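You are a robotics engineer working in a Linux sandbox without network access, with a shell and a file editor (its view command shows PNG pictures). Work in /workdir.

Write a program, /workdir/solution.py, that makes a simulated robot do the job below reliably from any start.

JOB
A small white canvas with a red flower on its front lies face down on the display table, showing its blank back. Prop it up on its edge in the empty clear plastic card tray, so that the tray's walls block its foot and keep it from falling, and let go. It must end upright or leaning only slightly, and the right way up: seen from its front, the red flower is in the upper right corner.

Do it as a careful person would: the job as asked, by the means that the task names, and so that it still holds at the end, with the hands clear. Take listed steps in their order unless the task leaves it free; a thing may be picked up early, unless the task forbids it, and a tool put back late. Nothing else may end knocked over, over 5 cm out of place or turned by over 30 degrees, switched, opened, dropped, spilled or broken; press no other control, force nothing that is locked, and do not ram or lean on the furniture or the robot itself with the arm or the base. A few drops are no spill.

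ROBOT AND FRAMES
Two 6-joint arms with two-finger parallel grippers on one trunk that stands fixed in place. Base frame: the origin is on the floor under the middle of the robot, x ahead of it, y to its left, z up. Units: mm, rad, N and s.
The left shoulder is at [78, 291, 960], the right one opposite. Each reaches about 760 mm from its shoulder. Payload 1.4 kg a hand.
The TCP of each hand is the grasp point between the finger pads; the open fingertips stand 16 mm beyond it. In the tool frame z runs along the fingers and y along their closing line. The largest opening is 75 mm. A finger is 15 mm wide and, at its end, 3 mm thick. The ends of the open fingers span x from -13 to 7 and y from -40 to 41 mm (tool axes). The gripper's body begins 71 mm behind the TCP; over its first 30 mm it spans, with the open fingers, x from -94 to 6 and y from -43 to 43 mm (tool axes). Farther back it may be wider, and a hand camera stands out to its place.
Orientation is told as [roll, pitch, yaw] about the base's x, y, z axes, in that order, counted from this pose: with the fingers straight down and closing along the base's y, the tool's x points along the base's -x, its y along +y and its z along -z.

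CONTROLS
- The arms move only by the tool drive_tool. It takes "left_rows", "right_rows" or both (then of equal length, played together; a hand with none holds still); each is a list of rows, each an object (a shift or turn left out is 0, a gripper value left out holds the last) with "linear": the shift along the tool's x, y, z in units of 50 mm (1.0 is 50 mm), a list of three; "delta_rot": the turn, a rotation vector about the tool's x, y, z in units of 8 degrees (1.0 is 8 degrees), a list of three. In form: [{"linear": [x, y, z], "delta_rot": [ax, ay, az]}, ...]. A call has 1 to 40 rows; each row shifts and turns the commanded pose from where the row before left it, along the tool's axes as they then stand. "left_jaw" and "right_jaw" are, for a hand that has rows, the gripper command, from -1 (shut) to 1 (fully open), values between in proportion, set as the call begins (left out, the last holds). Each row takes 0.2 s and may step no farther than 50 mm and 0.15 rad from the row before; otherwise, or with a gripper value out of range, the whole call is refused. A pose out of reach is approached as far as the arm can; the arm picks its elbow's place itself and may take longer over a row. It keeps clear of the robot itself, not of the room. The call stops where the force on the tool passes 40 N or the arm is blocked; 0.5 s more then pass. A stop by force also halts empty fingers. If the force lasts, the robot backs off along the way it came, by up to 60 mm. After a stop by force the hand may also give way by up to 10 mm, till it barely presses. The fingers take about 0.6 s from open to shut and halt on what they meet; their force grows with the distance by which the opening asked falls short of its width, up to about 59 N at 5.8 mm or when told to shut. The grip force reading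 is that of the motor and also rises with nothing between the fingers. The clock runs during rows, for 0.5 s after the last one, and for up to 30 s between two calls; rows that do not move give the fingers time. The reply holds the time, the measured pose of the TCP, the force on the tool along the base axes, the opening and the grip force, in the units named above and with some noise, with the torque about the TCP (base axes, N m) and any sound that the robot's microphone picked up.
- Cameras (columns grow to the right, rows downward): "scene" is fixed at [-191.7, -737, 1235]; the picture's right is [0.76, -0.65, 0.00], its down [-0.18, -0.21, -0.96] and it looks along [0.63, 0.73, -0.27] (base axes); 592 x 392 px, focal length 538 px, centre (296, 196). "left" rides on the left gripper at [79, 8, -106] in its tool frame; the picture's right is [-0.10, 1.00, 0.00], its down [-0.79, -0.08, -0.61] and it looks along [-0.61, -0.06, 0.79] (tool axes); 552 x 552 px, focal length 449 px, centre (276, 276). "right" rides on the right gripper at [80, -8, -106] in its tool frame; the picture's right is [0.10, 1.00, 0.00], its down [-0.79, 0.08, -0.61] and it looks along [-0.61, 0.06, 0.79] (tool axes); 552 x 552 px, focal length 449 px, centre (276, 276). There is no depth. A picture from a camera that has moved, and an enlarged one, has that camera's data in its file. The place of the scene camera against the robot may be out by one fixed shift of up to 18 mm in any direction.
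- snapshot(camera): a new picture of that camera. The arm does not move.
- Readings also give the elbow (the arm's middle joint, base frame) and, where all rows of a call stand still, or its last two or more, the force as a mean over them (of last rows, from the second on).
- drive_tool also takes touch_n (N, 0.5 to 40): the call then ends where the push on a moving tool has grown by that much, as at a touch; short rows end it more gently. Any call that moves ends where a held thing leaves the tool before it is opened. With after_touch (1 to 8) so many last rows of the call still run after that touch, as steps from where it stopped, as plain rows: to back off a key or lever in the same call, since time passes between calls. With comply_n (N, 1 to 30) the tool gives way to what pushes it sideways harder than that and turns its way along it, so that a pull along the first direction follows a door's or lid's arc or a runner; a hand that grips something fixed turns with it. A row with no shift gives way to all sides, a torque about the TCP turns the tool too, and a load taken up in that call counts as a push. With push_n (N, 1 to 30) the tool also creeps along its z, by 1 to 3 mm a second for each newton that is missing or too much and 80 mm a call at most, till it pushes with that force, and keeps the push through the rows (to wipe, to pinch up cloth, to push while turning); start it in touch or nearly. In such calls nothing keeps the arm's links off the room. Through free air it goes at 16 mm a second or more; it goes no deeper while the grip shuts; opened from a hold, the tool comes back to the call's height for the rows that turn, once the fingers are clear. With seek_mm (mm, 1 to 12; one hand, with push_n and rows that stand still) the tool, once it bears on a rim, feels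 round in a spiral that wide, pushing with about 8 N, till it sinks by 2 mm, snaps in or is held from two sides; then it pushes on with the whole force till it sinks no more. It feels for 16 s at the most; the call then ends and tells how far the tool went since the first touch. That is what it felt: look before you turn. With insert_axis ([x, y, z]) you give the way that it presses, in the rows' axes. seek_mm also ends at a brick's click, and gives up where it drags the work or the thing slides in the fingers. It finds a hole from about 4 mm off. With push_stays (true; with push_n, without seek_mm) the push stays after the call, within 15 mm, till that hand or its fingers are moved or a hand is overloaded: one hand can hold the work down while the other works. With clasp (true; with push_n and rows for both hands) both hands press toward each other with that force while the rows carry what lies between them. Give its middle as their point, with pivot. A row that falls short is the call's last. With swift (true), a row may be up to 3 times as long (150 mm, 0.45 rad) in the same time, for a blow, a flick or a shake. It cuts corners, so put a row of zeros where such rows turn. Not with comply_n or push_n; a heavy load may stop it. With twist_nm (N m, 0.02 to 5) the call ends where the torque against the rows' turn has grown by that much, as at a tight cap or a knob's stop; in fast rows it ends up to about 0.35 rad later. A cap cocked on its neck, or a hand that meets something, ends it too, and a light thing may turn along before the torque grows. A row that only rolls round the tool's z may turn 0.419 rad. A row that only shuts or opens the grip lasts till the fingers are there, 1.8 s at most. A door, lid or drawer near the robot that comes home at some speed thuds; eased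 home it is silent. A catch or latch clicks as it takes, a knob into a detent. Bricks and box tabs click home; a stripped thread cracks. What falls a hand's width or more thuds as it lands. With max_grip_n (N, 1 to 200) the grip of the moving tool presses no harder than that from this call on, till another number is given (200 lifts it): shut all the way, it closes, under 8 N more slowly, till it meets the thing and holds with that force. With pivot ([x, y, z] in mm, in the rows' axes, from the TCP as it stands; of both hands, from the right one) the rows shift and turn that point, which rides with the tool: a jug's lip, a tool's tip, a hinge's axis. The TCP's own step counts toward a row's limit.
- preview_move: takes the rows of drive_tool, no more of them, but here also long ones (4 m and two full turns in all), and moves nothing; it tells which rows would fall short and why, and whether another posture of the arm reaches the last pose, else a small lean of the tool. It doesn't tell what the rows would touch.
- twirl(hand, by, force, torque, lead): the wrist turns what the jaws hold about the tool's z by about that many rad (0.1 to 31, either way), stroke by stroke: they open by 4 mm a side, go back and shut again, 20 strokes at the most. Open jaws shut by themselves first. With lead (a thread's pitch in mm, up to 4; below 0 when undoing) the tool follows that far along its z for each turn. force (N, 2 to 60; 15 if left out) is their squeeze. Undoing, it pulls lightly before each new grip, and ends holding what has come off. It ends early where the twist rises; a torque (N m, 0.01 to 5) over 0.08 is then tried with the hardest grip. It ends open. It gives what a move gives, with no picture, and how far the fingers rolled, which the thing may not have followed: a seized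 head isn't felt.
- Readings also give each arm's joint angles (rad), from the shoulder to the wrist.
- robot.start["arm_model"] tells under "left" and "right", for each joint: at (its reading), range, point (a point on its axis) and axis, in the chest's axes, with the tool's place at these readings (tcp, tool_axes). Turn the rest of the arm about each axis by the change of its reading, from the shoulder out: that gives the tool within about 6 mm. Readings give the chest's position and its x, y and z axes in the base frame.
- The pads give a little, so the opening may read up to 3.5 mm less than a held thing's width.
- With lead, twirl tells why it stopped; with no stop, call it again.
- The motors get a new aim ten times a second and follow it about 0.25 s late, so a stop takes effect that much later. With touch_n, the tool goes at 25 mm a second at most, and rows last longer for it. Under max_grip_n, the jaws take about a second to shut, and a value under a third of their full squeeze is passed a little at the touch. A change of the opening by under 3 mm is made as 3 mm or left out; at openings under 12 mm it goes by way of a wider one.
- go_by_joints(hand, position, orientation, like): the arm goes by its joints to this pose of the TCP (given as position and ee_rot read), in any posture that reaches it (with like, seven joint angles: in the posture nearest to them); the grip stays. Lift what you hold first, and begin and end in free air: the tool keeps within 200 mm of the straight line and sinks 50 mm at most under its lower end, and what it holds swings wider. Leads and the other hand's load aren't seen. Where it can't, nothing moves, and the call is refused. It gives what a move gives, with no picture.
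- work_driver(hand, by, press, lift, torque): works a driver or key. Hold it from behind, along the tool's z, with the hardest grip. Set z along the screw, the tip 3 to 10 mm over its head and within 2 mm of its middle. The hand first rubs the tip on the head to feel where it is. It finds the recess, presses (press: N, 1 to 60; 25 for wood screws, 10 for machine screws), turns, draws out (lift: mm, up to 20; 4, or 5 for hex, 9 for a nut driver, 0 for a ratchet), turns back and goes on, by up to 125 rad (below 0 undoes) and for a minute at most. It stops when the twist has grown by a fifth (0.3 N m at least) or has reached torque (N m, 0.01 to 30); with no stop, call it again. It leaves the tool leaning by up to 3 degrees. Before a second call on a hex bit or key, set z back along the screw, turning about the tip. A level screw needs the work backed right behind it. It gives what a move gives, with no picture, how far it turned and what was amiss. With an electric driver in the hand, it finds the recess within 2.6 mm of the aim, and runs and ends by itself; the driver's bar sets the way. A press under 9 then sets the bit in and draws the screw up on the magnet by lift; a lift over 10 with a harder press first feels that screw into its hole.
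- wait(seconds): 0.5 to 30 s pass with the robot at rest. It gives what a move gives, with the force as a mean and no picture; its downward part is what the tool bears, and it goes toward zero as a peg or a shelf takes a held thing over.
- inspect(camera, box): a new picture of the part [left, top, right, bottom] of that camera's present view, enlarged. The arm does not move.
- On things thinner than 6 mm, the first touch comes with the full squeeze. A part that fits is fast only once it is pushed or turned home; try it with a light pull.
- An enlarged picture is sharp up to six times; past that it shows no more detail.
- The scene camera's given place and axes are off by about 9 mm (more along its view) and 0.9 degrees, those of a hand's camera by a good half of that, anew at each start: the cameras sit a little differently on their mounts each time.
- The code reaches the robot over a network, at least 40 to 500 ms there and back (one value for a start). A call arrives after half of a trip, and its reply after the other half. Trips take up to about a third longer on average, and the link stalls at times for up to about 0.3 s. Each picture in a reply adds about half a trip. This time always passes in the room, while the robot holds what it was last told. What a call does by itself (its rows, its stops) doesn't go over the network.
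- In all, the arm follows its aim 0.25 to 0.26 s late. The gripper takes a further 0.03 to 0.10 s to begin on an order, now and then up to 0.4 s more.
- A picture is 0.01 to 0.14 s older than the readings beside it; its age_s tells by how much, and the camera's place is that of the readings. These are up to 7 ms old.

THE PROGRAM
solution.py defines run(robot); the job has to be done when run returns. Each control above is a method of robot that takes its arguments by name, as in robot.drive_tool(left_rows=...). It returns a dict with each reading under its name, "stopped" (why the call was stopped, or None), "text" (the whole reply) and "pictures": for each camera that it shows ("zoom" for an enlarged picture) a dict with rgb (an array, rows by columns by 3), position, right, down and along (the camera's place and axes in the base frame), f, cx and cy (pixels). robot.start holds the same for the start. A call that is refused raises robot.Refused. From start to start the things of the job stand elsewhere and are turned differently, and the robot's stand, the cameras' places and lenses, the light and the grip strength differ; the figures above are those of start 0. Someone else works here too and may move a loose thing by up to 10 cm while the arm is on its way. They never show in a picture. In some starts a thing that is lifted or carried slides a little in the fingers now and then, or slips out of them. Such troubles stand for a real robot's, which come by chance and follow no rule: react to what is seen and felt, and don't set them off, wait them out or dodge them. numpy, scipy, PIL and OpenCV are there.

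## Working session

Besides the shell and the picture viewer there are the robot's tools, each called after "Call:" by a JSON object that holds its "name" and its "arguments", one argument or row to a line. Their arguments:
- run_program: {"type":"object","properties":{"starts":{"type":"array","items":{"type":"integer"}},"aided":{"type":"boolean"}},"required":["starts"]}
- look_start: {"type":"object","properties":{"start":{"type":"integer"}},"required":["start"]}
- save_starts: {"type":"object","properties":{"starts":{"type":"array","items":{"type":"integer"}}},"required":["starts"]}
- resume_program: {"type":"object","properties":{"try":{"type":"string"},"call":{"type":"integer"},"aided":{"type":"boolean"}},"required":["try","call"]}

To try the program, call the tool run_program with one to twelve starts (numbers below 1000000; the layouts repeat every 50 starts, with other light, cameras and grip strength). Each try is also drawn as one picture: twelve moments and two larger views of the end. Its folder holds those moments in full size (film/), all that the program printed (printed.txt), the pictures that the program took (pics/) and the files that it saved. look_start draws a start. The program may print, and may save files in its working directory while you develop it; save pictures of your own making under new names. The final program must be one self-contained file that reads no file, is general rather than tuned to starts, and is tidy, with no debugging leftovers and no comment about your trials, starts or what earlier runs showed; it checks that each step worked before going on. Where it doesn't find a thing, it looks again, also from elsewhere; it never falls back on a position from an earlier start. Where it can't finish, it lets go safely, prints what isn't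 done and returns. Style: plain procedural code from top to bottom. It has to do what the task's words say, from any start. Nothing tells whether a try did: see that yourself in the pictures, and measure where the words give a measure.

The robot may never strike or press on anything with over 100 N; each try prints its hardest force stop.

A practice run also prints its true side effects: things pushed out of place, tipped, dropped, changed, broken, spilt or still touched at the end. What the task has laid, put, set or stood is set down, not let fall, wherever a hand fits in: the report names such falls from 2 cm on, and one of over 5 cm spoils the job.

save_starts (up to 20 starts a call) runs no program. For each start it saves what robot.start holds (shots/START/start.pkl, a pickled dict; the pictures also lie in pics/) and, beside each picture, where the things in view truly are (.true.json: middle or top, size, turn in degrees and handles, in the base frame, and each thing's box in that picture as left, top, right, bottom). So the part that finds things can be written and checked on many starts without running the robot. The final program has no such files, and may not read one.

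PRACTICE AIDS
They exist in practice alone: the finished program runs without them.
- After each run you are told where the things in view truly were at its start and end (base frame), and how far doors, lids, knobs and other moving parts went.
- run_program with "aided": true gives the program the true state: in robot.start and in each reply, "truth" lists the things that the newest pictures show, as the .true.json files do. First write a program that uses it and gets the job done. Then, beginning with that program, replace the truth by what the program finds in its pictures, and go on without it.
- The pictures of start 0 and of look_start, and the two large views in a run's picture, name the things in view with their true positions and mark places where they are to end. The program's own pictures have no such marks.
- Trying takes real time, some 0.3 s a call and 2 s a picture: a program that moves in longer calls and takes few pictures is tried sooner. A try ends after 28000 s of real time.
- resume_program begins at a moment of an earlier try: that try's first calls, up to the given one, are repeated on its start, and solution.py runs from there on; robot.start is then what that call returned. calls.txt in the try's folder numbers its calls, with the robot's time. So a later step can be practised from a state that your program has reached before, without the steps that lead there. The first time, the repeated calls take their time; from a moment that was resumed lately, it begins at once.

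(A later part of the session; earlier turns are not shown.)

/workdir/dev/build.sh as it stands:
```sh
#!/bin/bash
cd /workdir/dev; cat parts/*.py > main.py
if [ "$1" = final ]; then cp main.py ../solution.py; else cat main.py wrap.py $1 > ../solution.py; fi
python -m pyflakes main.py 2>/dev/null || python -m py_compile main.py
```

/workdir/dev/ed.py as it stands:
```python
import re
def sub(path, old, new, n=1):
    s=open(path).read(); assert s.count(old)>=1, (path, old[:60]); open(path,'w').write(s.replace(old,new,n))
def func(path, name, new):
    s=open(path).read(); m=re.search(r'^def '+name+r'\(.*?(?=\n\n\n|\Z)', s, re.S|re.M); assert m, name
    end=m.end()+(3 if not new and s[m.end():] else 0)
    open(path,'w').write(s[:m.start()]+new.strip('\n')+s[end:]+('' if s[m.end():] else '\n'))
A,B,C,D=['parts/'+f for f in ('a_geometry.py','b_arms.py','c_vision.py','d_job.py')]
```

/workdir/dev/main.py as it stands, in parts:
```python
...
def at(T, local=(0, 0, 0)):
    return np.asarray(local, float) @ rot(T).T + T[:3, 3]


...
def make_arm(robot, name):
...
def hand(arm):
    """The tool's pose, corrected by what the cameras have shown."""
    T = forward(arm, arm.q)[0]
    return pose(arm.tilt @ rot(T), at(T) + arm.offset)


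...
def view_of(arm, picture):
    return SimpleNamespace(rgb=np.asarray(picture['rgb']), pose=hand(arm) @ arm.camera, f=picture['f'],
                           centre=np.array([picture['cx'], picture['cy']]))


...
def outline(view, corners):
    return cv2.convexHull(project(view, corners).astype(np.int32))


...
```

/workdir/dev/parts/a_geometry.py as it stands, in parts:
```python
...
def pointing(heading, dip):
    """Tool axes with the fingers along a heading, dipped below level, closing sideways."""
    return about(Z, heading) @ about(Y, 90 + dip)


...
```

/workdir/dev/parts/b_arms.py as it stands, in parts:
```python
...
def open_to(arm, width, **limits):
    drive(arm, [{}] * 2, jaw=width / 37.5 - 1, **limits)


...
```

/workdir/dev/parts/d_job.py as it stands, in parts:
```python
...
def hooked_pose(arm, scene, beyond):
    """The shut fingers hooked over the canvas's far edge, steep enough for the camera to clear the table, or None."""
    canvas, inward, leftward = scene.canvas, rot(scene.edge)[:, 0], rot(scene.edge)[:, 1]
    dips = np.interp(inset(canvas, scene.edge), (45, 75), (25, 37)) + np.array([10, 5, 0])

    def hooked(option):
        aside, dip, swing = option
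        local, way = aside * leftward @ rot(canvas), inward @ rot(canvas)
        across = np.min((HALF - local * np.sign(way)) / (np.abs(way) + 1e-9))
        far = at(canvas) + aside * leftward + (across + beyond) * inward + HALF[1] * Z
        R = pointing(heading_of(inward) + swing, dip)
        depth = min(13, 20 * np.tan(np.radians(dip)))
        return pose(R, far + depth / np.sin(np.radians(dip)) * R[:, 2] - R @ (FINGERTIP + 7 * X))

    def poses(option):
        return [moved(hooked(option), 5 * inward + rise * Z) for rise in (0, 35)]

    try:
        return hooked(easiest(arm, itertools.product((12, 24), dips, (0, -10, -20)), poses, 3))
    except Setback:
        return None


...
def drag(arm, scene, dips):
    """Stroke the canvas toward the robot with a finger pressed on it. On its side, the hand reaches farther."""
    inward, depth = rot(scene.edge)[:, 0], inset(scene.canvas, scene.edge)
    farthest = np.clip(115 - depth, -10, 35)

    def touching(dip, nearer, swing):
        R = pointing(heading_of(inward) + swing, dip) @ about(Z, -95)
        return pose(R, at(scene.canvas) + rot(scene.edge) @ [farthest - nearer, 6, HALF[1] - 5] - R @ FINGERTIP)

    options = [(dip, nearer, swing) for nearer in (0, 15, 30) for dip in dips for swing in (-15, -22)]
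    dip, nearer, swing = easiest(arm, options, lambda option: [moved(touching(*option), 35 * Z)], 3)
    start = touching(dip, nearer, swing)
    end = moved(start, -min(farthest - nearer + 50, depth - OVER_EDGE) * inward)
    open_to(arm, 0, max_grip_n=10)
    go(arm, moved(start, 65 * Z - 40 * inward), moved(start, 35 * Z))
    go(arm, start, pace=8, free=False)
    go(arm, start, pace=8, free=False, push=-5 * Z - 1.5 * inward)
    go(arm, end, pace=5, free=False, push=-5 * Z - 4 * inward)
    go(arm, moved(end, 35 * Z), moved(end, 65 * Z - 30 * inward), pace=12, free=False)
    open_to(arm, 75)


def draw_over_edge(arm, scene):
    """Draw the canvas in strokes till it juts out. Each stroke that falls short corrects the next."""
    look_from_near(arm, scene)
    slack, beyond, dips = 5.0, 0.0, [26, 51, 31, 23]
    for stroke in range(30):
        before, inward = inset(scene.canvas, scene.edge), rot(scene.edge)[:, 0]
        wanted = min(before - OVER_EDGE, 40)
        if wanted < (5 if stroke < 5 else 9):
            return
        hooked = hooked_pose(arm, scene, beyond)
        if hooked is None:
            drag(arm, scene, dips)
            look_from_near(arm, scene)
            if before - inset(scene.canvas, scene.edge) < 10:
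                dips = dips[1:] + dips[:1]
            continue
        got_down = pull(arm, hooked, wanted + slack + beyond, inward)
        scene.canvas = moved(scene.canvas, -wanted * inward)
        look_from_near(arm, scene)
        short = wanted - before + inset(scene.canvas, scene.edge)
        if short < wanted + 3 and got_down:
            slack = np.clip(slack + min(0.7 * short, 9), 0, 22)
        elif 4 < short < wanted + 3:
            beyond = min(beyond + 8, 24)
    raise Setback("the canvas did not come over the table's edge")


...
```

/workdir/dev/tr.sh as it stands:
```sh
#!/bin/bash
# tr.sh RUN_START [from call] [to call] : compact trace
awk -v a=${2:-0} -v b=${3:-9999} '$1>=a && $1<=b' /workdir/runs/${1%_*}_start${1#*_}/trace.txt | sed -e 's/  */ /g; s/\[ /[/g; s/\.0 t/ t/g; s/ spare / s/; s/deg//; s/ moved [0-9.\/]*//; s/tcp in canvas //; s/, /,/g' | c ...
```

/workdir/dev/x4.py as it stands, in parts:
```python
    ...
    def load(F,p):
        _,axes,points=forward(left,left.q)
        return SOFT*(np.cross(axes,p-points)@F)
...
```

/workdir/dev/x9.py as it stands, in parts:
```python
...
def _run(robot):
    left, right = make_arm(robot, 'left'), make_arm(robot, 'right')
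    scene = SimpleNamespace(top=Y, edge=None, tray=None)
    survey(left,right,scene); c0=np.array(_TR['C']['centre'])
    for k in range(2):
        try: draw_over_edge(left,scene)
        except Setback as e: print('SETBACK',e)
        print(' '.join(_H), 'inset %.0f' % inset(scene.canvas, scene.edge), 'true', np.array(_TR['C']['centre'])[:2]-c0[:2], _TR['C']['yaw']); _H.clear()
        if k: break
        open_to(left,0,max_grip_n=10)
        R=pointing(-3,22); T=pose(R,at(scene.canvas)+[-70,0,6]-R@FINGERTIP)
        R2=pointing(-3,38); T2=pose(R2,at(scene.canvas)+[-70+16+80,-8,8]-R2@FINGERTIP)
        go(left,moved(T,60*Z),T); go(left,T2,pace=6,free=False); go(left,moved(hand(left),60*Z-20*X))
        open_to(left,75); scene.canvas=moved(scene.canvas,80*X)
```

Call:
{"name": "run_program", "arguments": {
  "starts": [183,162,171,155],
  "aided": true
}}

```text
start 183: the program ran to its end; ended at 262 s after 93 calls; force stops 0; side effects: none; picture: runs/044_start183/film.png
truly, at the start (base frame, mm): red flower canvas middle [642.0, -19.0, 752.0], turned -180.0 degrees; right card tray top [751.0, -110.0, 742.0], turned 1.0 degrees; contact card bundle middle [661.0, -289.0, 773.0], turned -104.0 degrees
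truly, at the end (base frame, mm): red flower canvas middle [626.0, -5.0, 752.0], turned -108.0 degrees; right card tray top [760.0, -118.0, 742.0], turned 6.0 degrees; right acrylic card tray middle [760.0, -118.0, 785.0], turned 6.0 degrees; workshop flyer pad middle [744.0, 175.0, 883.0], turned -94.0 degrees; wire easel middle [764.0, 154.0, 834.0], turned -94.0 degrees; clipboard middle [747.0, 175.0, 885.0], turned -94.0 degrees; black loop flower middle [664.0, -413.0, 836.0], turned -89.0 degrees; contact card bundle middle [661.0, -289.0, 773.0], turned -104.0 degrees; business card stand middle [661.0, -289.0, 760.0], turned -104.0 degrees; picture sign middle [714.0, -302.0, 826.0], turned -104.0 degrees; clipboard clip middle [797.0, 172.0, 1007.0], turned to -0.9 degrees (shut -3.0, open 25.0); wire flower middle [680.0, 319.0, 762.0], turned -90.0 degrees; ribbed blue vase middle [900.0, -156.0, 863.0], turned -90.0 degrees; small clear bottle middle [684.0, -438.0, 789.0], turned -90.0 degrees; white dahlia bouquet middle [888.0, -136.0, 988.0], turned -90.0 degrees; mixed rose bunch middle [823.0, -416.0, 955.0], turned -90.0 degrees
truly, parts that move: clipboard clip turns from -3 (shut) to 25 (open) degrees: -1.1 at the start, -1.1 to -0.9 on the way, -0.9 at the end
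h25:28>15 h30!:18>8 inset 20 true [-23.   2.] -178.0
d26>14 d26>41 h30!:18>-3 h25!:28>-13 d26>20 inset 27 true [-16.  14.] -108.0

start 162: the program ran to its end; ended at 286 s after 109 calls; force stops 0; side effects: none; picture: runs/044_start162/film.png
truly, at the start (base frame, mm): red flower canvas middle [643.0, 31.0, 752.0], turned 180.0 degrees; right card tray top [663.0, -94.0, 742.0], turned 2.0 degrees; black loop flower middle [664.0, -363.0, 836.0], turned -89.0 degrees; workshop flyer pad middle [743.0, 202.0, 887.0], turned -95.0 degrees
truly, at the end (base frame, mm): red flower canvas middle [628.0, 35.0, 752.0], turned -107.0 degrees; right card tray top [663.0, -94.0, 742.0], turned 2.0 degrees; right acrylic card tray middle [663.0, -94.0, 785.0], turned 2.0 degrees; workshop flyer pad middle [749.0, 227.0, 883.0], turned -90.0 degrees; clipboard middle [753.0, 227.0, 885.0], turned -90.0 degrees; wire easel middle [771.0, 206.0, 834.0], turned -90.0 degrees; black loop flower middle [664.0, -363.0, 836.0], turned -89.0 degrees; contact card bundle middle [661.0, -239.0, 773.0], turned -104.0 degrees; business card stand middle [661.0, -239.0, 760.0], turned -104.0 degrees; picture sign middle [714.0, -252.0, 826.0], turned -104.0 degrees; clipboard clip middle [803.0, 228.0, 1007.0], turned to -0.9 degrees (shut -3.0, open 25.0); small clear bottle middle [684.0, -388.0, 789.0], turned -90.0 degrees; ribbed blue vase middle [900.0, -106.0, 863.0], turned -90.0 degrees; mixed rose bunch middle [823.0, -366.0, 955.0], turned -90.0 degrees; wire flower middle [630.0, 466.0, 771.0], turned -102.0 degrees; white dahlia bouquet middle [888.0, -86.0, 988.0], turned -90.0 degrees
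truly, parts that move: clipboard clip turns from -3 (shut) to 25 (open) degrees: -1.1 at the start, -1.1 to -0.9 on the way, -0.9 at the end
h35:28>16 h35:19>16 inset 12 true [-32.  -1.] -176.0
d26>39 h31!:32>3 h30!:37>-96 d26>16 d26>13 d26>29 d26>54 inset 29 true [-15.   4.] -107.0

start 171: the program ran to its end; ended at 236 s after 94 calls; force stops 0; side effects: none; picture: runs/044_start171/film.png
truly, at the start (base frame, mm): red flower canvas middle [593.0, 31.0, 752.0], turned 180.0 degrees; right card tray top [634.0, -110.0, 742.0], turned 151.0 degrees; contact card bundle middle [611.0, -239.0, 773.0], turned -104.0 degrees; right acrylic card tray middle [634.0, -110.0, 785.0], turned 151.0 degrees; picture sign middle [664.0, -252.0, 826.0], turned -104.0 degrees; business card stand middle [611.0, -239.0, 760.0], turned -104.0 degrees; workshop flyer pad middle [693.0, 202.0, 887.0], turned -95.0 degrees; clipboard middle [697.0, 202.0, 889.0], turned -95.0 degrees; clipboard clip middle [738.0, 199.0, 1015.0], turned to -1.1 degrees (shut -3.0, open 25.0); wire easel middle [709.0, 201.0, 834.0], turned -95.0 degrees
truly, at the end (base frame, mm): red flower canvas middle [569.0, 23.0, 752.0], turned -167.0 degrees; right card tray top [634.0, -110.0, 742.0], turned 151.0 degrees; right acrylic card tray middle [634.0, -110.0, 785.0], turned 151.0 degrees; black loop flower middle [614.0, -363.0, 836.0], turned -89.0 degrees; workshop flyer pad middle [696.0, 206.0, 883.0], turned -90.0 degrees; clipboard middle [700.0, 206.0, 885.0], turned -90.0 degrees; wire easel middle [718.0, 204.0, 834.0], turned -90.0 degrees; contact card bundle middle [611.0, -239.0, 773.0], turned -104.0 degrees; business card stand middle [611.0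, -239.0, 760.0], turned -104.0 degrees; picture sign middle [664.0, -252.0, 826.0], turned -104.0 degrees; small clear bottle middle [634.0, -388.0, 789.0], turned -90.0 degrees; clipboard clip middle [749.0, 206.0, 1007.0], turned to -0.9 degrees (shut -3.0, open 25.0); mixed rose bunch middle [773.0, -366.0, 955.0], turned -90.0 degrees; ribbed blue vase middle [850.0, -106.0, 863.0], turned -90.0 degrees; gold-necked bottle middle [776.0, -386.0, 869.0], turned -90.0 degrees
truly, parts that move: clipboard clip turns from -3 (shut) to 25 (open) degrees: -1.1 at the start, -1.1 to -0.9 on the way, -0.9 at the end
h35:28>14 h35:22>10 inset 19 true [-24.  -1.] -177.0
d26>16 h37!:45>8 h36!:53>1 h36!:61>31 h35:51>13 h35:45>9 inset 19 true [-24.  -8.] -167.0

start 155: the program ran to its end; ended at 188 s after 70 calls; force stops 0; side effects: none; picture: runs/044_start155/film.png
truly, at the start (base frame, mm): red flower canvas middle [643.0, 31.0, 752.0], turned 180.0 degrees; right card tray top [640.0, -105.0, 742.0], turned 88.0 degrees; right acrylic card tray middle [640.0, -105.0, 785.0], turned 88.0 degrees; black loop flower middle [664.0, -363.0, 836.0], turned -89.0 degrees; contact card bundle middle [661.0, -239.0, 773.0], turned -104.0 degrees; business card stand middle [661.0, -239.0, 760.0], turned -104.0 degrees; picture sign middle [714.0, -252.0, 826.0], turned -104.0 degrees
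truly, at the end (base frame, mm): red flower canvas middle [611.0, 27.0, 752.0], turned -169.0 degrees; right card tray top [640.0, -105.0, 742.0], turned 88.0 degrees; right acrylic card tray middle [640.0, -105.0, 785.0], turned 88.0 degrees; workshop flyer pad middle [743.0, 203.0, 887.0], turned -95.0 degrees; clipboard middle [746.0, 203.0, 889.0], turned -95.0 degrees; wire easel middle [759.0, 201.0, 834.0], turned -95.0 degrees; black loop flower middle [664.0, -363.0, 836.0], turned -89.0 degrees; contact card bundle middle [661.0, -239.0, 773.0], turned -104.0 degrees; business card stand middle [661.0, -239.0, 760.0], turned -104.0 degrees; picture sign middle [714.0, -252.0, 826.0], turned -104.0 degrees; clipboard clip middle [788.0, 199.0, 1014.0], turned to -1.1 degrees (shut -3.0, open 25.0); small clear bottle middle [684.0, -388.0, 789.0], turned -90.0 degrees; ribbed blue vase middle [900.0, -106.0, 863.0], turned -90.0 degrees; mixed rose bunch middle [823.0, -366.0, 955.0], turned -90.0 degrees
truly, parts that move: clipboard clip turns from -3 (shut) to 25 (open) degrees: -1.1 at the start, -1.1 to -1.1 on the way, -1.1 at the end
h30:28>21 inset 23 true [-21.   1.] -178.0
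d26>8 d51>25 d51>6 h30:43>32 h35:16>14 inset 12 true [-32.  -4.] -169.0
```

```bash
cd /workdir/dev; ./tr.sh 044_162 30 100 | grep -vE "FIT|jaw|> look|level" | sed 's/ w[0-9.]* C/ C/; s/ t90//' | cut -c1-110
```

```text
 30 66.5 EDGE [597.2 16.7 740.0 hx0.5 upz+ t0.0] inset 11.6
 32 76.1 go l [524. 17.5 764.5] err [-0. -2.1 1.5] 0.2 s25 C=[611,30,752] y-176
 33 81.7 go l [622.3 9.4 770.4] err [-3.2 -8.7 2.8] 1.8 s19 C=[690,48,757] y-115
 34 83.3 go l [599.1 0.7 833.2] err [0.4 -0.4 1.4] 0.3 s21 C=[686,46,752] y-117
 35 84.7 > draw_over_edge
 36 86.3 go l [581. 23.5 844.5] err [0.7 -0.2 0.9] 0.3 s14 C=[686,46,752] y-117
 37 86.3 EDGE [598.5 34.9 740.0 hx0.5 upz+ t0.0] inset 86.8
 37 86.3 > drag
 37 86.3 chose (26,0,-15)
 39 98.0 go l [699.6 45.5 802. ] err [-0.9 -0.2 3.2] 0.2 s20 C=[686,46,752] y-117
 40 100.2 go l [699.6 45.5 767. ] err [6.5 -2.7 22.2] 3.1 s19 C=[686,46,752] y-117
 41 102.0 go l [699.6 45.5 767. ] err [2.6 -4.9 12.9] 2.3 s19 C=[686,46,752] y-117
 42 106.8 go l [632.7 44.9 767. ] err [1.3 -5.9 11.4] 3.0 s19 C=[647,46,752] y-114
 43 109.8 go l [602.7 44.7 832. ] err [-0.3 -0.5 -2.4] 0.6 s19 C=[647,46,752] y-114
 45 115.1 go l [577.5 42.4 844.5] err [1.4 -1.4 13.5] 1.4 s17 C=[647,46,752] y-114
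 47 117.8 go l [536.9 39. 844.5] err [-0.1 -0.6 -1.3] 0.2 s23 C=[647,46,752] y-114
 48 117.8 EDGE [597.6 31.9 740.0 hx0.5 upz+ t0.0] inset 47.0
 48 117.8 chose (12,np.float64(30.81544673611984),-10)
 48 117.8 > pull
 50 127.4 go l [681.5 42.9 827.3] err [0.9 1.1 1.8] 0.1 s17 C=[647,46,752] y-114
 51 129.0 go l [731.5 43.3 802.3] err [0.8 0.5 5.4] 0.7 s4 C=[647,46,752] y-114
 52 130.2 go l [731.5 43.3 802.3] err [-0.9 -2.7 -0.6] 0.5 s4 C=[647,46,752] y-114
 53 132.1 go l [731.5 43.3 767.3] err [5.3 -1.1 25.8] 1.4 s4 C=[652,44,752] y-114
 54 135.6 go l [694.5 43. 767.3] err [9.2 0. 14.5] 3.1 s14 C=[645,44,752] y-114
 55 138.2 go l [694.5 43. 827.3] err [-0.8 1.4 -7.2] 0.7 s14 C=[644,44,752] y-113
 57 142.8 go l [509.7 38.8 844.5] err [-1.8 2.1 -1.4] 0.4 s26 C=[644,44,752] y-113
 58 142.8 EDGE [596.6 30.3 740.0 hx1.0 upz+ t0.0] inset 43.8
 58 142.8 chose (12,np.float64(30.0),-10)
 58 142.8 > pull
 60 152.3 go l [684.5 41.8 827.5] err [1.3 0.4 2.9] 0.4 s16 C=[740,34,752] y-112
 61 153.9 go l [734.5 42.6 802.5] err [6.4 -2.7 21.4] 2.7 s4 C=[740,34,752] y-112
 62 155.1 go l [734.5 42.6 802.5] err [-3.4 2.1 -9.3] 1.4 s4 C=[740,34,752] y-112
 63 156.3 go l [734.5 42.6 802.5] err [0.1 0.8 0.1] 0.2 s4 C=[740,34,752] y-112
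 64 158.1 go l [734.5 42.6 767.5] err [6. -2.8 16.4] 2.4 s3 C=[740,34,752] y-112
 65 161.5 go l [692.6 41.9 767.5] err [8.9 -4.2 16.5] 3.5 s15 C=[740,34,752] y-112
 66 164.2 go l [692.6 41.9 827.5] err [-1.4 1.2 -8.7] 0.7 s15 C=[740,34,752] y-112
 68 168.8 go l [508.7 37. 844.5] err [-1.4 -0.8 -2.6] 0.5 s26 C=[740,34,752] y-112
 70 171.9 go l [588.1 35. 869.5] err [0.9 0.1 0.9] 0.2 s13 C=[740,34,752] y-112
 71 171.9 EDGE [598.7 21.8 740.0 hx1.0 upz+ t0.0] inset 141.0
 71 171.9 > drag
 71 171.9 chose (26,0,-15)
 73 183.5 go l [715.6 33.5 802. ] err [-0. 0.2 1.2] 0.2 s16 C=[740,34,752] y-112
 74 185.7 go l [715.6 33.5 767. ] err [10.7 -3.7 37.3] 5.2 s15 C=[740,34,752] y-112
 75 188.1 go l [715.6 33.5 767. ] err [1.4 -5.1 10.9] 2.2 s15 C=[740,34,752] y-112
 76 191.5 go l [675.6 32.8 767. ] err [2.7 -5.8 12.6] 3.0 s20 C=[724,35,752] y-111
 77 194.4 go l [645.6 32.3 832. ] err [0.3 0.1 -3.3] 0.4 s19 C=[724,35,752] y-111
 79 199.8 go l [589.1 38.5 869.5] err [-0.6 -0.3 1.8] 0.2 s13 C=[724,35,752] y-111
 80 199.8 EDGE [597.3 19.5 740.0 hx1.0 upz+ t0.0] inset 124.7
 80 199.8 > drag
 80 199.8 chose (26,0,-15)
 82 211.5 go l [698.2 30.9 802. ] err [0.1 -0.4 1.2] 0.2 s19 C=[724,35,752] y-111
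 83 213.7 go l [698.2 30.9 767. ] err [4.9 -0.6 14.3] 2.4 s18 C=[726,34,752] y-111
 84 215.5 go l [698.2 30.9 767. ] err [2.8 -2.4 11.3] 2.6 s18 C=[726,34,752] y-111
 85 218.9 go l [657.9 30.2 767. ] err [2.6 -3. 13.2] 3.4 s19 C=[711,34,752] y-111
 86 221.7 go l [627.9 29.7 832. ] err [-0. 0.6 -4.7] 0.7 s19 C=[711,34,752] y-111
 88 226.9 go l [614. 28.4 844.5] err [-0.6 1.1 -1.3] 0.3 s7 C=[711,34,752] y-111
 89 226.9 EDGE [598.8 18.7 740.0 hx0.0 upz+ t0.0] inset 111.4
 89 226.9 > drag
 89 226.9 chose (26,0,-15)
 91 238.4 go l [699.9 30.4 802. ] err [0. 1.1 -0.1] 0.2 s19 C=[711,34,752] y-111
 92 240.6 go l [699.9 30.4 767. ] err [4.1 -3.5 14.6] 2.1 s18 C=[713,34,752] y-111
 93 242.4 go l [699.9 30.4 767. ] err [2.9 -3.4 10.5] 2.2 s18 C=[713,34,752] y-111
 94 246.4 go l [646.3 30.4 767. ] err [1.6 -4.7 11.5] 3.2 s20 C=[682,33,752] y-110
 95 249.4 go l [616.3 30.4 832. ] err [-0.8 0.3 -4.5] 0.8 s19 C=[682,33,752] y-110
 97 254.9 go l [602.3 27.4 844.5] err [-0.1 0.1 -1.9] 0.2 s11 C=[682,33,752] y-110
 98 254.9 EDGE [598.8 19.7 740.0 hx-0.5 upz+ t0.0] inset 81.9
 98 254.9 > drag
 98 254.9 chose (26,0,-15)
100 266.6 go l [700. 29.2 802. ] err [-1.1 0.4 -0.8] 0.2 s19 C=[682,33,752] y-110
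```

View /workdir/runs/044_start162/film.png

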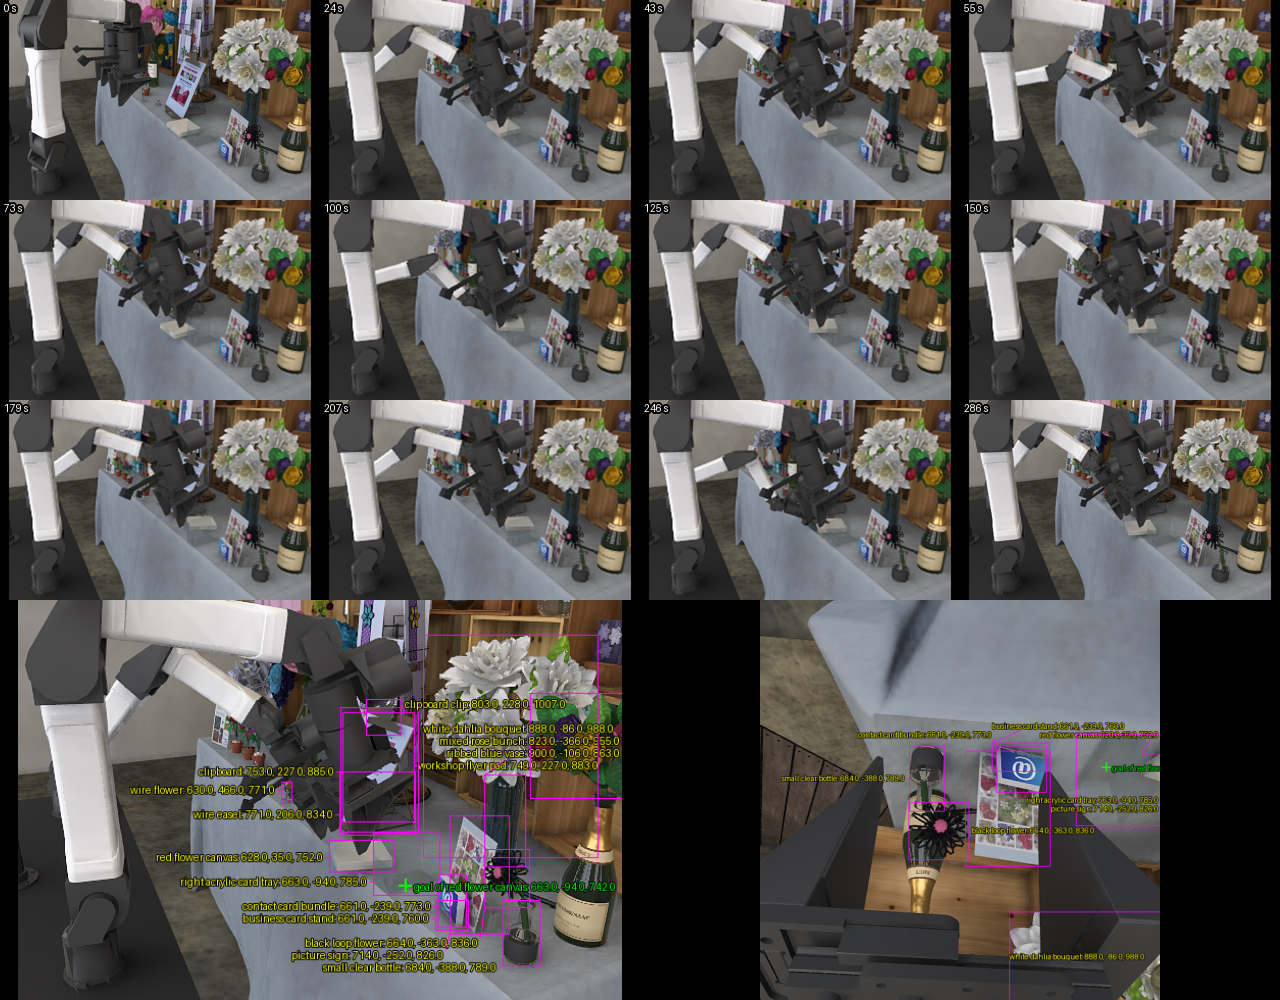

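```bash
cd /workdir/dev; cat > /tmp/e1.py <<'E'
import sys; sys.path.insert(0,'/workdir/dev')
from ed import *
sub(D,"(45, 75), (25, 37)","(45, 62), (25, 31)")
sub(D,"hooked = hooked_pose(arm, scene, beyond)","hooked = hooked_pose(arm, scene, beyond) if before < 62 else None")
E
python /tmp/e1.py; python - <<'E'
s=open('/workdir/dev/x9.py').read()
s=s.replace("        open_to(left,0,max_grip_n=10)\n","").replace("pointing(-3,22)","pointing(0,22)").replace("pointing(-3,38)","pointing(0,38)").replace("[-70+16+80,-8,8]","[-70+16+82,-14,6]").replace("[-70,0,6]","[-70,-10,4]")
open('/workdir/dev/x9.py','w').write(s)
E
./build.sh x9.py
```

```text
(no output)
```

Call:
{"name": "run_program", "arguments": {
  "starts": [183,162,171,158],
  "aided": true
}}

```text
start 183: the program ran to its end; ended at 318 s after 113 calls; force stops 0; side effects: none; picture: runs/045_start183/film.png
truly, at the start (base frame, mm): red flower canvas middle [642.0, -19.0, 752.0], turned -180.0 degrees; right card tray top [751.0, -110.0, 742.0], turned 1.0 degrees; contact card bundle middle [661.0, -289.0, 773.0], turned -104.0 degrees
truly, at the end (base frame, mm): red flower canvas middle [620.0, -16.0, 752.0], turned 179.0 degrees; right card tray top [751.0, -113.0, 742.0], turned 1.0 degrees; right acrylic card tray middle [751.0, -113.0, 785.0], turned 1.0 degrees; workshop flyer pad middle [743.0, 154.0, 883.0], turned -92.0 degrees; clipboard middle [747.0, 154.0, 885.0], turned -92.0 degrees; wire easel middle [765.0, 153.0, 834.0], turned -92.0 degrees; black loop flower middle [664.0, -413.0, 836.0], turned -89.0 degrees; contact card bundle middle [661.0, -289.0, 773.0], turned -104.0 degrees; business card stand middle [661.0, -289.0, 760.0], turned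 -104.0 degrees; picture sign middle [714.0, -302.0, 826.0], turned -104.0 degrees; clipboard clip middle [796.0, 153.0, 1007.0], turned to -0.9 degrees (shut -3.0, open 25.0); wire flower middle [680.0, 319.0, 762.0], turned -90.0 degrees; small clear bottle middle [684.0, -438.0, 789.0], turned -90.0 degrees; ribbed blue vase middle [900.0, -156.0, 863.0], turned -90.0 degrees; wire flower middle [630.0, 416.0, 771.0], turned -102.0 degrees; mixed rose bunch middle [823.0, -416.0, 955.0], turned -90.0 degrees
truly, parts that move: clipboard clip turns from -3 (shut) to 25 (open) degrees: -1.1 at the start, -1.1 to -0.7 on the way, -0.9 at the end
h25:28>14 h30!:20>8 inset 21 true [-22.   2.] -178.0
d26>6 d51>14 d51>4 d31>8 d23>42 h30:16>1 h30:22>9 inset 21 true [-22.   3.] 179.0

start 162: the program ran to its end; ended at 161 s after 65 calls; force stops 0; side effects: none; picture: runs/045_start162/film.png
truly, at the start (base frame, mm): red flower canvas middle [643.0, 31.0, 752.0], turned 180.0 degrees; right card tray top [663.0, -94.0, 742.0], turned 2.0 degrees; black loop flower middle [664.0, -363.0, 836.0], turned -89.0 degrees; workshop flyer pad middle [743.0, 202.0, 887.0], turned -95.0 degrees
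truly, at the end (base frame, mm): red flower canvas middle [621.0, 26.0, 752.0], turned 169.0 degrees; right card tray top [663.0, -94.0, 742.0], turned 2.0 degrees; right acrylic card tray middle [663.0, -94.0, 785.0], turned 2.0 degrees; workshop flyer pad middle [738.0, 203.0, 883.0], turned -95.0 degrees; clipboard middle [741.0, 202.0, 885.0], turned -95.0 degrees; wire easel middle [759.0, 201.0, 834.0], turned -95.0 degrees; black loop flower middle [664.0, -363.0, 836.0], turned -89.0 degrees; contact card bundle middle [661.0, -239.0, 773.0], turned -104.0 degrees; business card stand middle [661.0, -239.0, 760.0], turned -104.0 degrees; picture sign middle [714.0, -252.0, 826.0], turned -104.0 degrees; clipboard clip middle [791.0, 198.0, 1007.0], turned to -0.9 degrees (shut -3.0, open 25.0); small clear bottle middle [684.0, -388.0, 789.0], turned -90.0 degrees; ribbed blue vase middle [900.0, -106.0, 863.0], turned -90.0 degrees; mixed rose bunch middle [823.0, -366.0, 955.0], turned -90.0 degrees
truly, parts that move: clipboard clip turns from -3 (shut) to 25 (open) degrees: -1.1 at the start, -1.1 to -0.7 on the way, -0.9 at the end
h35:28>17 h35:17>7 inset 20 true [-24.   0.] -176.0
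d26>22 d26>54 h35:11>4 inset 22 true [-22.  -5.] 169.0

start 171: the program ran to its end; ended at 205 s after 76 calls; force stops 0; side effects: none; picture: runs/045_start171/film.png
truly, at the start (base frame, mm): red flower canvas middle [593.0, 31.0, 752.0], turned 180.0 degrees; right card tray top [634.0, -110.0, 742.0], turned 151.0 degrees; contact card bundle middle [611.0, -239.0, 773.0], turned -104.0 degrees; right acrylic card tray middle [634.0, -110.0, 785.0], turned 151.0 degrees; picture sign middle [664.0, -252.0, 826.0], turned -104.0 degrees; business card stand middle [611.0, -239.0, 760.0], turned -104.0 degrees; workshop flyer pad middle [693.0, 202.0, 887.0], turned -95.0 degrees; clipboard middle [697.0, 202.0, 889.0], turned -95.0 degrees; clipboard clip middle [738.0, 199.0, 1015.0], turned to -1.1 degrees (shut -3.0, open 25.0); wire easel middle [709.0, 201.0, 834.0], turned -95.0 degrees
truly, at the end (base frame, mm): red flower canvas middle [570.0, 28.0, 752.0], turned -177.0 degrees; right card tray top [634.0, -110.0, 742.0], turned 151.0 degrees; right acrylic card tray middle [634.0, -110.0, 785.0], turned 151.0 degrees; black loop flower middle [614.0, -363.0, 836.0], turned -89.0 degrees; workshop flyer pad middle [691.0, 202.0, 883.0], turned -93.0 degrees; clipboard middle [694.0, 202.0, 885.0], turned -93.0 degrees; wire easel middle [712.0, 202.0, 834.0], turned -93.0 degrees; contact card bundle middle [611.0, -239.0, 773.0], turned -104.0 degrees; business card stand middle [611.0, -239.0, 760.0], turned -104.0 degrees; picture sign middle [664.0, -252.0, 826.0], turned -104.0 degrees; small clear bottle middle [634.0, -388.0, 789.0], turned -90.0 degrees; clipboard clip middle [744.0, 199.0, 1007.0], turned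 to -0.9 degrees (shut -3.0, open 25.0); mixed rose bunch middle [773.0, -366.0, 955.0], turned -90.0 degrees; ribbed blue vase middle [850.0, -106.0, 863.0], turned -90.0 degrees; gold-necked bottle middle [776.0, -386.0, 869.0], turned -90.0 degrees
truly, parts that move: clipboard clip turns from -3 (shut) to 25 (open) degrees: -1.1 at the start, -1.1 to -0.9 on the way, -0.9 at the end
h35:28>20 inset 24 true [-20.  -1.] -179.0
d26>7 d51>13 d51>16 d51>11 h41:45>27 h35:28>13 inset 20 true [-23.  -3.] -177.0

start 158: the program ran to its end; ended at 156 s after 62 calls; force stops 0; side effects: none; picture: runs/045_start158/film.png
truly, at the start (base frame, mm): red flower canvas middle [593.0, 31.0, 752.0], turned 180.0 degrees; right card tray top [641.0, -109.0, 742.0], turned 177.0 degrees; contact card bundle middle [611.0, -239.0, 773.0], turned -104.0 degrees; workshop flyer pad middle [693.0, 202.0, 887.0], turned -95.0 degrees; clipboard middle [697.0, 202.0, 889.0], turned -95.0 degrees; picture sign middle [664.0, -252.0, 826.0], turned -104.0 degrees; right acrylic card tray middle [641.0, -109.0, 785.0], turned 177.0 degrees; business card stand middle [611.0, -239.0, 760.0], turned -104.0 degrees; clipboard clip middle [738.0, 199.0, 1015.0], turned to -1.1 degrees (shut -3.0, open 25.0); wire easel middle [709.0, 201.0, 834.0], turned -95.0 degrees
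truly, at the end (base frame, mm): red flower canvas middle [571.0, 33.0, 752.0], turned 174.0 degrees; right card tray top [641.0, -109.0, 742.0], turned 177.0 degrees; right acrylic card tray middle [641.0, -109.0, 785.0], turned 177.0 degrees; black loop flower middle [614.0, -363.0, 836.0], turned -89.0 degrees; workshop flyer pad middle [693.0, 202.0, 887.0], turned -95.0 degrees; clipboard middle [696.0, 202.0, 889.0], turned -95.0 degrees; wire easel middle [709.0, 201.0, 834.0], turned -95.0 degrees; contact card bundle middle [611.0, -239.0, 773.0], turned -104.0 degrees; business card stand middle [611.0, -239.0, 760.0], turned -104.0 degrees; picture sign middle [664.0, -252.0, 826.0], turned -104.0 degrees; small clear bottle middle [634.0, -388.0, 789.0], turned -90.0 degrees; clipboard clip middle [738.0, 199.0, 1015.0], turned to -1.1 degrees (shut -3.0, open 25.0); mixed rose bunch middle [773.0, -366.0, 955.0], turned -90.0 degrees; ribbed blue vase middle [850.0, -106.0, 863.0], turned -90.0 degrees; gold-necked bottle middle [776.0, -386.0, 869.0], turned -90.0 degrees
truly, parts that move: clipboard clip turns from -3 (shut) to 25 (open) degrees: -1.1 at the start, -1.1 to -1.1 on the way, -1.1 at the end
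h35:28>12 h35:27>12 inset 20 true [-24.   3.] -180.0
d26>51 h36:34>14 h35:29>13 inset 22 true [-22.   2.] 174.0
```

```bash
cd /workdir/dev; python - <<'E'
from ed import *
sub(D,"np.clip(115 - depth, -10, 35)","np.clip(104 - depth, -10, 35)")
E
./build.sh; ./tr.sh 038_108 0 30 | grep -E "FIT T|level" | cut -c1-140; python show.py 038_108 T4 T8 T12 T16 T20 T29 -s
```

```text
 3 5.8 level [605.0 16.6 752.5 hx-3.7 upy- t0.0] tilt [-2.1 -1.9 0. ] offset [0. 0. 2.6]
 3 5.8 FIT T [829.5 -22.9 740.6 hx19.8 upz+ t2.2] score 0.47 | C=[593,31,752] y180 t90 T=[641,-109,785] y177 t0
 4 5.8 FIT T [827.6 -23.9 740.3 hx20.1 upz+ t3.7] score 0.49 | C=[593,31,752] y180 t90 T=[641,-109,785] y177 t0
 7 15.1 level [605.1 21.7 752.5 hx-3.5 upy- t0.0] tilt [-2.4 -1.5 -0. ] offset [0. 0. 3.7]
 7 15.1 FIT T [632.2 -183.2 742.0 hx174.6 upz+ t0.8] score 0.62 | C=[593,31,752] y180 t90 T=[641,-109,785] y177 t0
 8 15.1 FIT T [632.1 -181.4 742.8 hx173.5 upz+ t0.7] score 0.59 | C=[593,31,752] y180 t90 T=[641,-109,785] y177 t0
 11 25.2 level [597.5 25.1 752.5 hx-5.3 upy- t0.0] tilt [-2.2 -1.7 0. ] offset [0. 0. -1.2]
 11 25.2 FIT T [839.4 -54.2 741.9 hx-21.2 upz+ t2.8] score 0.48 | C=[593,31,752] y180 t90 T=[641,-109,785] y177 t0
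 12 25.2 FIT T [846.1 -56.3 738.8 hx-21.0 upz+ t3.1] score 0.66 | C=[593,31,752] y180 t90 T=[641,-109,785] y177 t0
 15 35.0 level [609.8 18.6 752.5 hx-3.6 upy- t0.0] tilt [-2.1 -1.1 0. ] offset [0. 0. 5.9]
 15 35.0 FIT T [829.6 -4.5 740.2 hx21.9 upz+ t4.8] score 0.63 | C=[593,31,752] y180 t90 T=[641,-109,785] y177 t0
 16 35.0 FIT T [837.5 -1.5 739.7 hx22.1 upz+ t4.9] score 0.88 | C=[593,31,752] y180 t90 T=[641,-109,785] y177 t0
 19 44.1 level [589.3 20.7 752.5 hx-5.3 upy- t0.0] tilt [-2.3 -2.6 0. ] offset [0. 0. -1.4]
 19 44.1 FIT T [684.5 -77.4 740.9 hx128.0 upz+ t1.4] score 0.22 | C=[593,31,752] y180 t90 T=[641,-109,785] y177 t0
 20 44.1 FIT T [679.0 -73.3 741.4 hx127.8 upz+ t0.7] score 0.08 | C=[593,31,752] y180 t90 T=[641,-109,785] y177 t0
 28 59.7 level [604.7 19.5 752.5 hx-3.6 upy- t0.0] tilt [-1.9 -2.2 -0. ] offset [-0. 0. 1.7]
 28 59.7 FIT T [642.4 -124.6 743.5 hx172.9 upz+ t0.3] score 1.15 | C=[593,31,752] y180 t90 T=[641,-109,785] y177 t0
 29 59.7 FIT T [642.7 -124.1 743.0 hx172.4 upz+ t0.8] score 1.32 | C=[593,31,752] y180 t90 T=[641,-109,785] y177 t0
```

View /tmp/a.png

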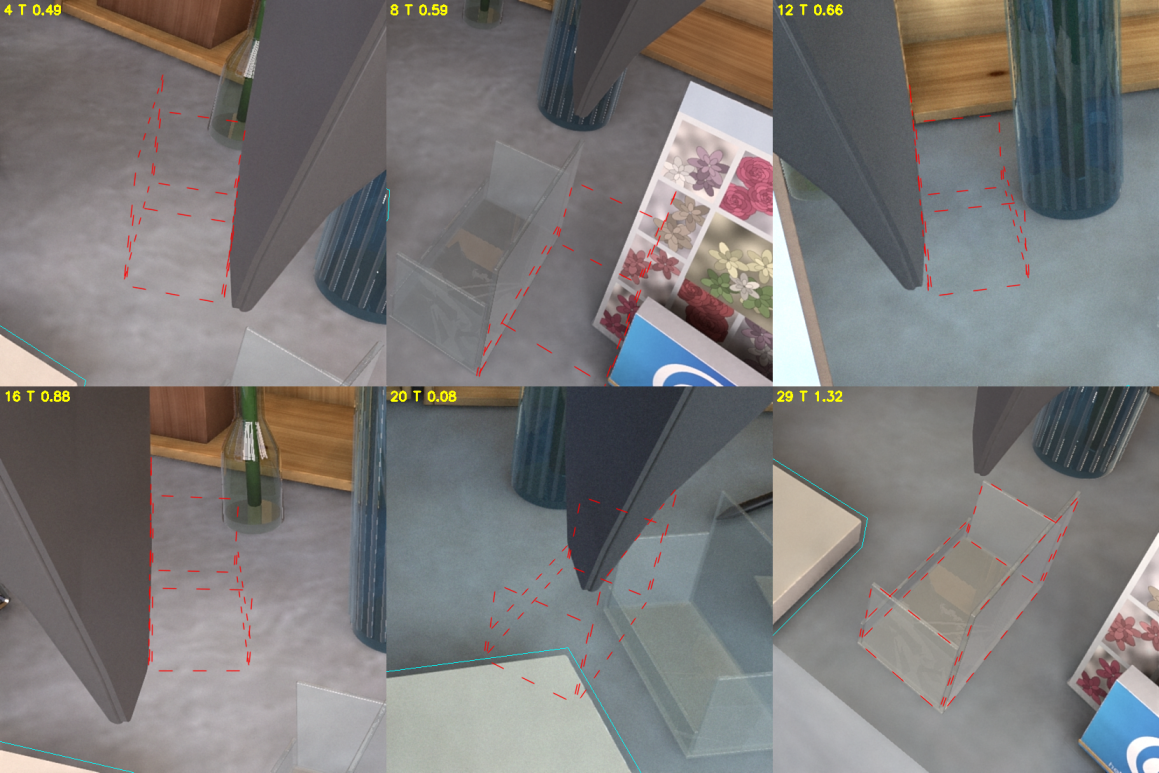

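```bash
cd /workdir/dev; cat > k5.py <<'E'
import sys,pickle,glob
from main import *
st=pickle.load(open('/workdir/shots/1/start.pkl','rb'))
ims=[]
FINGER=np.array([(8,36,18),(-6,36,18),(8,43,18),(-6,43,18),(8,36,-71),(-62,36,-71),(8,66,-71),(-62,66,-71)],float)
for name in ('left','right'):
    arm=make_arm(SimpleNamespace(start=st),name); v=view_of(arm,arm.lens); im=np.clip(v.rgb*1.5,0,255).astype(np.uint8)
    for s in (1,-1):
        cv2.polylines(im,[outline(v,at(hand(arm),FINGER*[1,s,1]))],True,(255,0,0),1)
    ims.append(im)
cv2.imwrite('/tmp/a.png',np.hstack(ims)[...,::-1])
E
python k5.py
```

```text
(no output)
```

View /tmp/a.png

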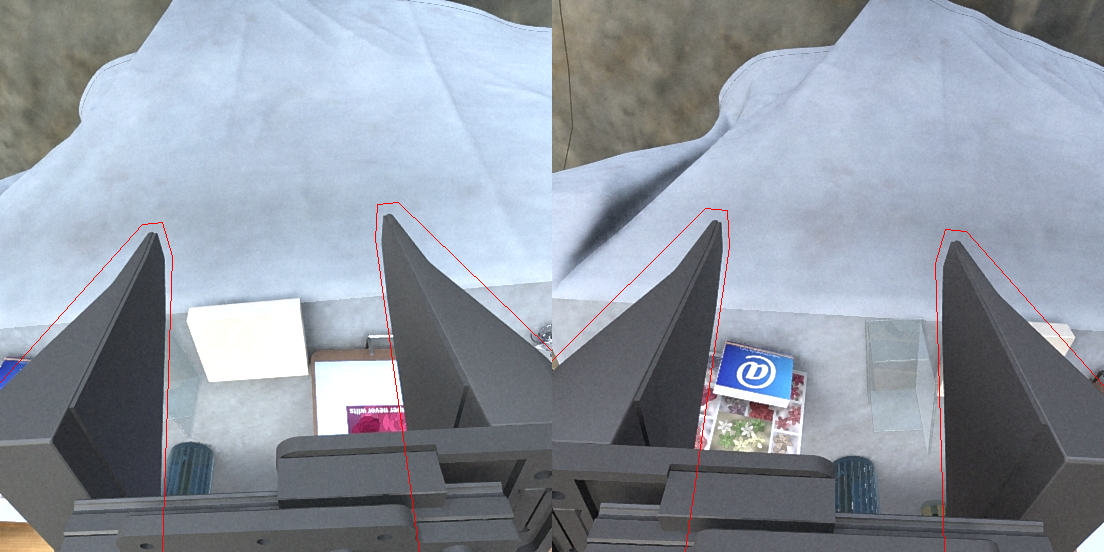

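```bash
cd /workdir/dev; ls ../runs/038_start108 ../runs/038_start108/pics | head -30; cat ../runs/038_start108/pics/000_left.json; du -sh ../runs; df -h /workdir | tail -1; ls ../shots | wc -l
```

```text
../runs/038_start108:
calls.txt
film
film.png
log.pkl
pics
printed.txt
solution.py
trace.txt

../runs/038_start108/pics:
000_left.json
000_left.png
000_right.json
000_right.png
000_scene.json
000_scene.png
004_right.json
004_right.png
005_zoom.json
005_zoom.png
009_right.json
009_right.png
010_zoom.json
010_zoom.png
015_left.json
015_left.png
016_zoom.json
016_zoom.png
020_right.json
{"position": [180.5, 90.8, 1092.6], "right": [0.1025, 0.9947, -0.0057], "down": [0.7871, -0.0776, 0.6119], "along": [0.6082, -0.0673, -0.791], "f": 449.3, "cx": 276.0, "cy": 276.0, "age_s": 0.026}3.9G	../runs
/dev/vda        252G  5.7G   76G   7% /
50
```

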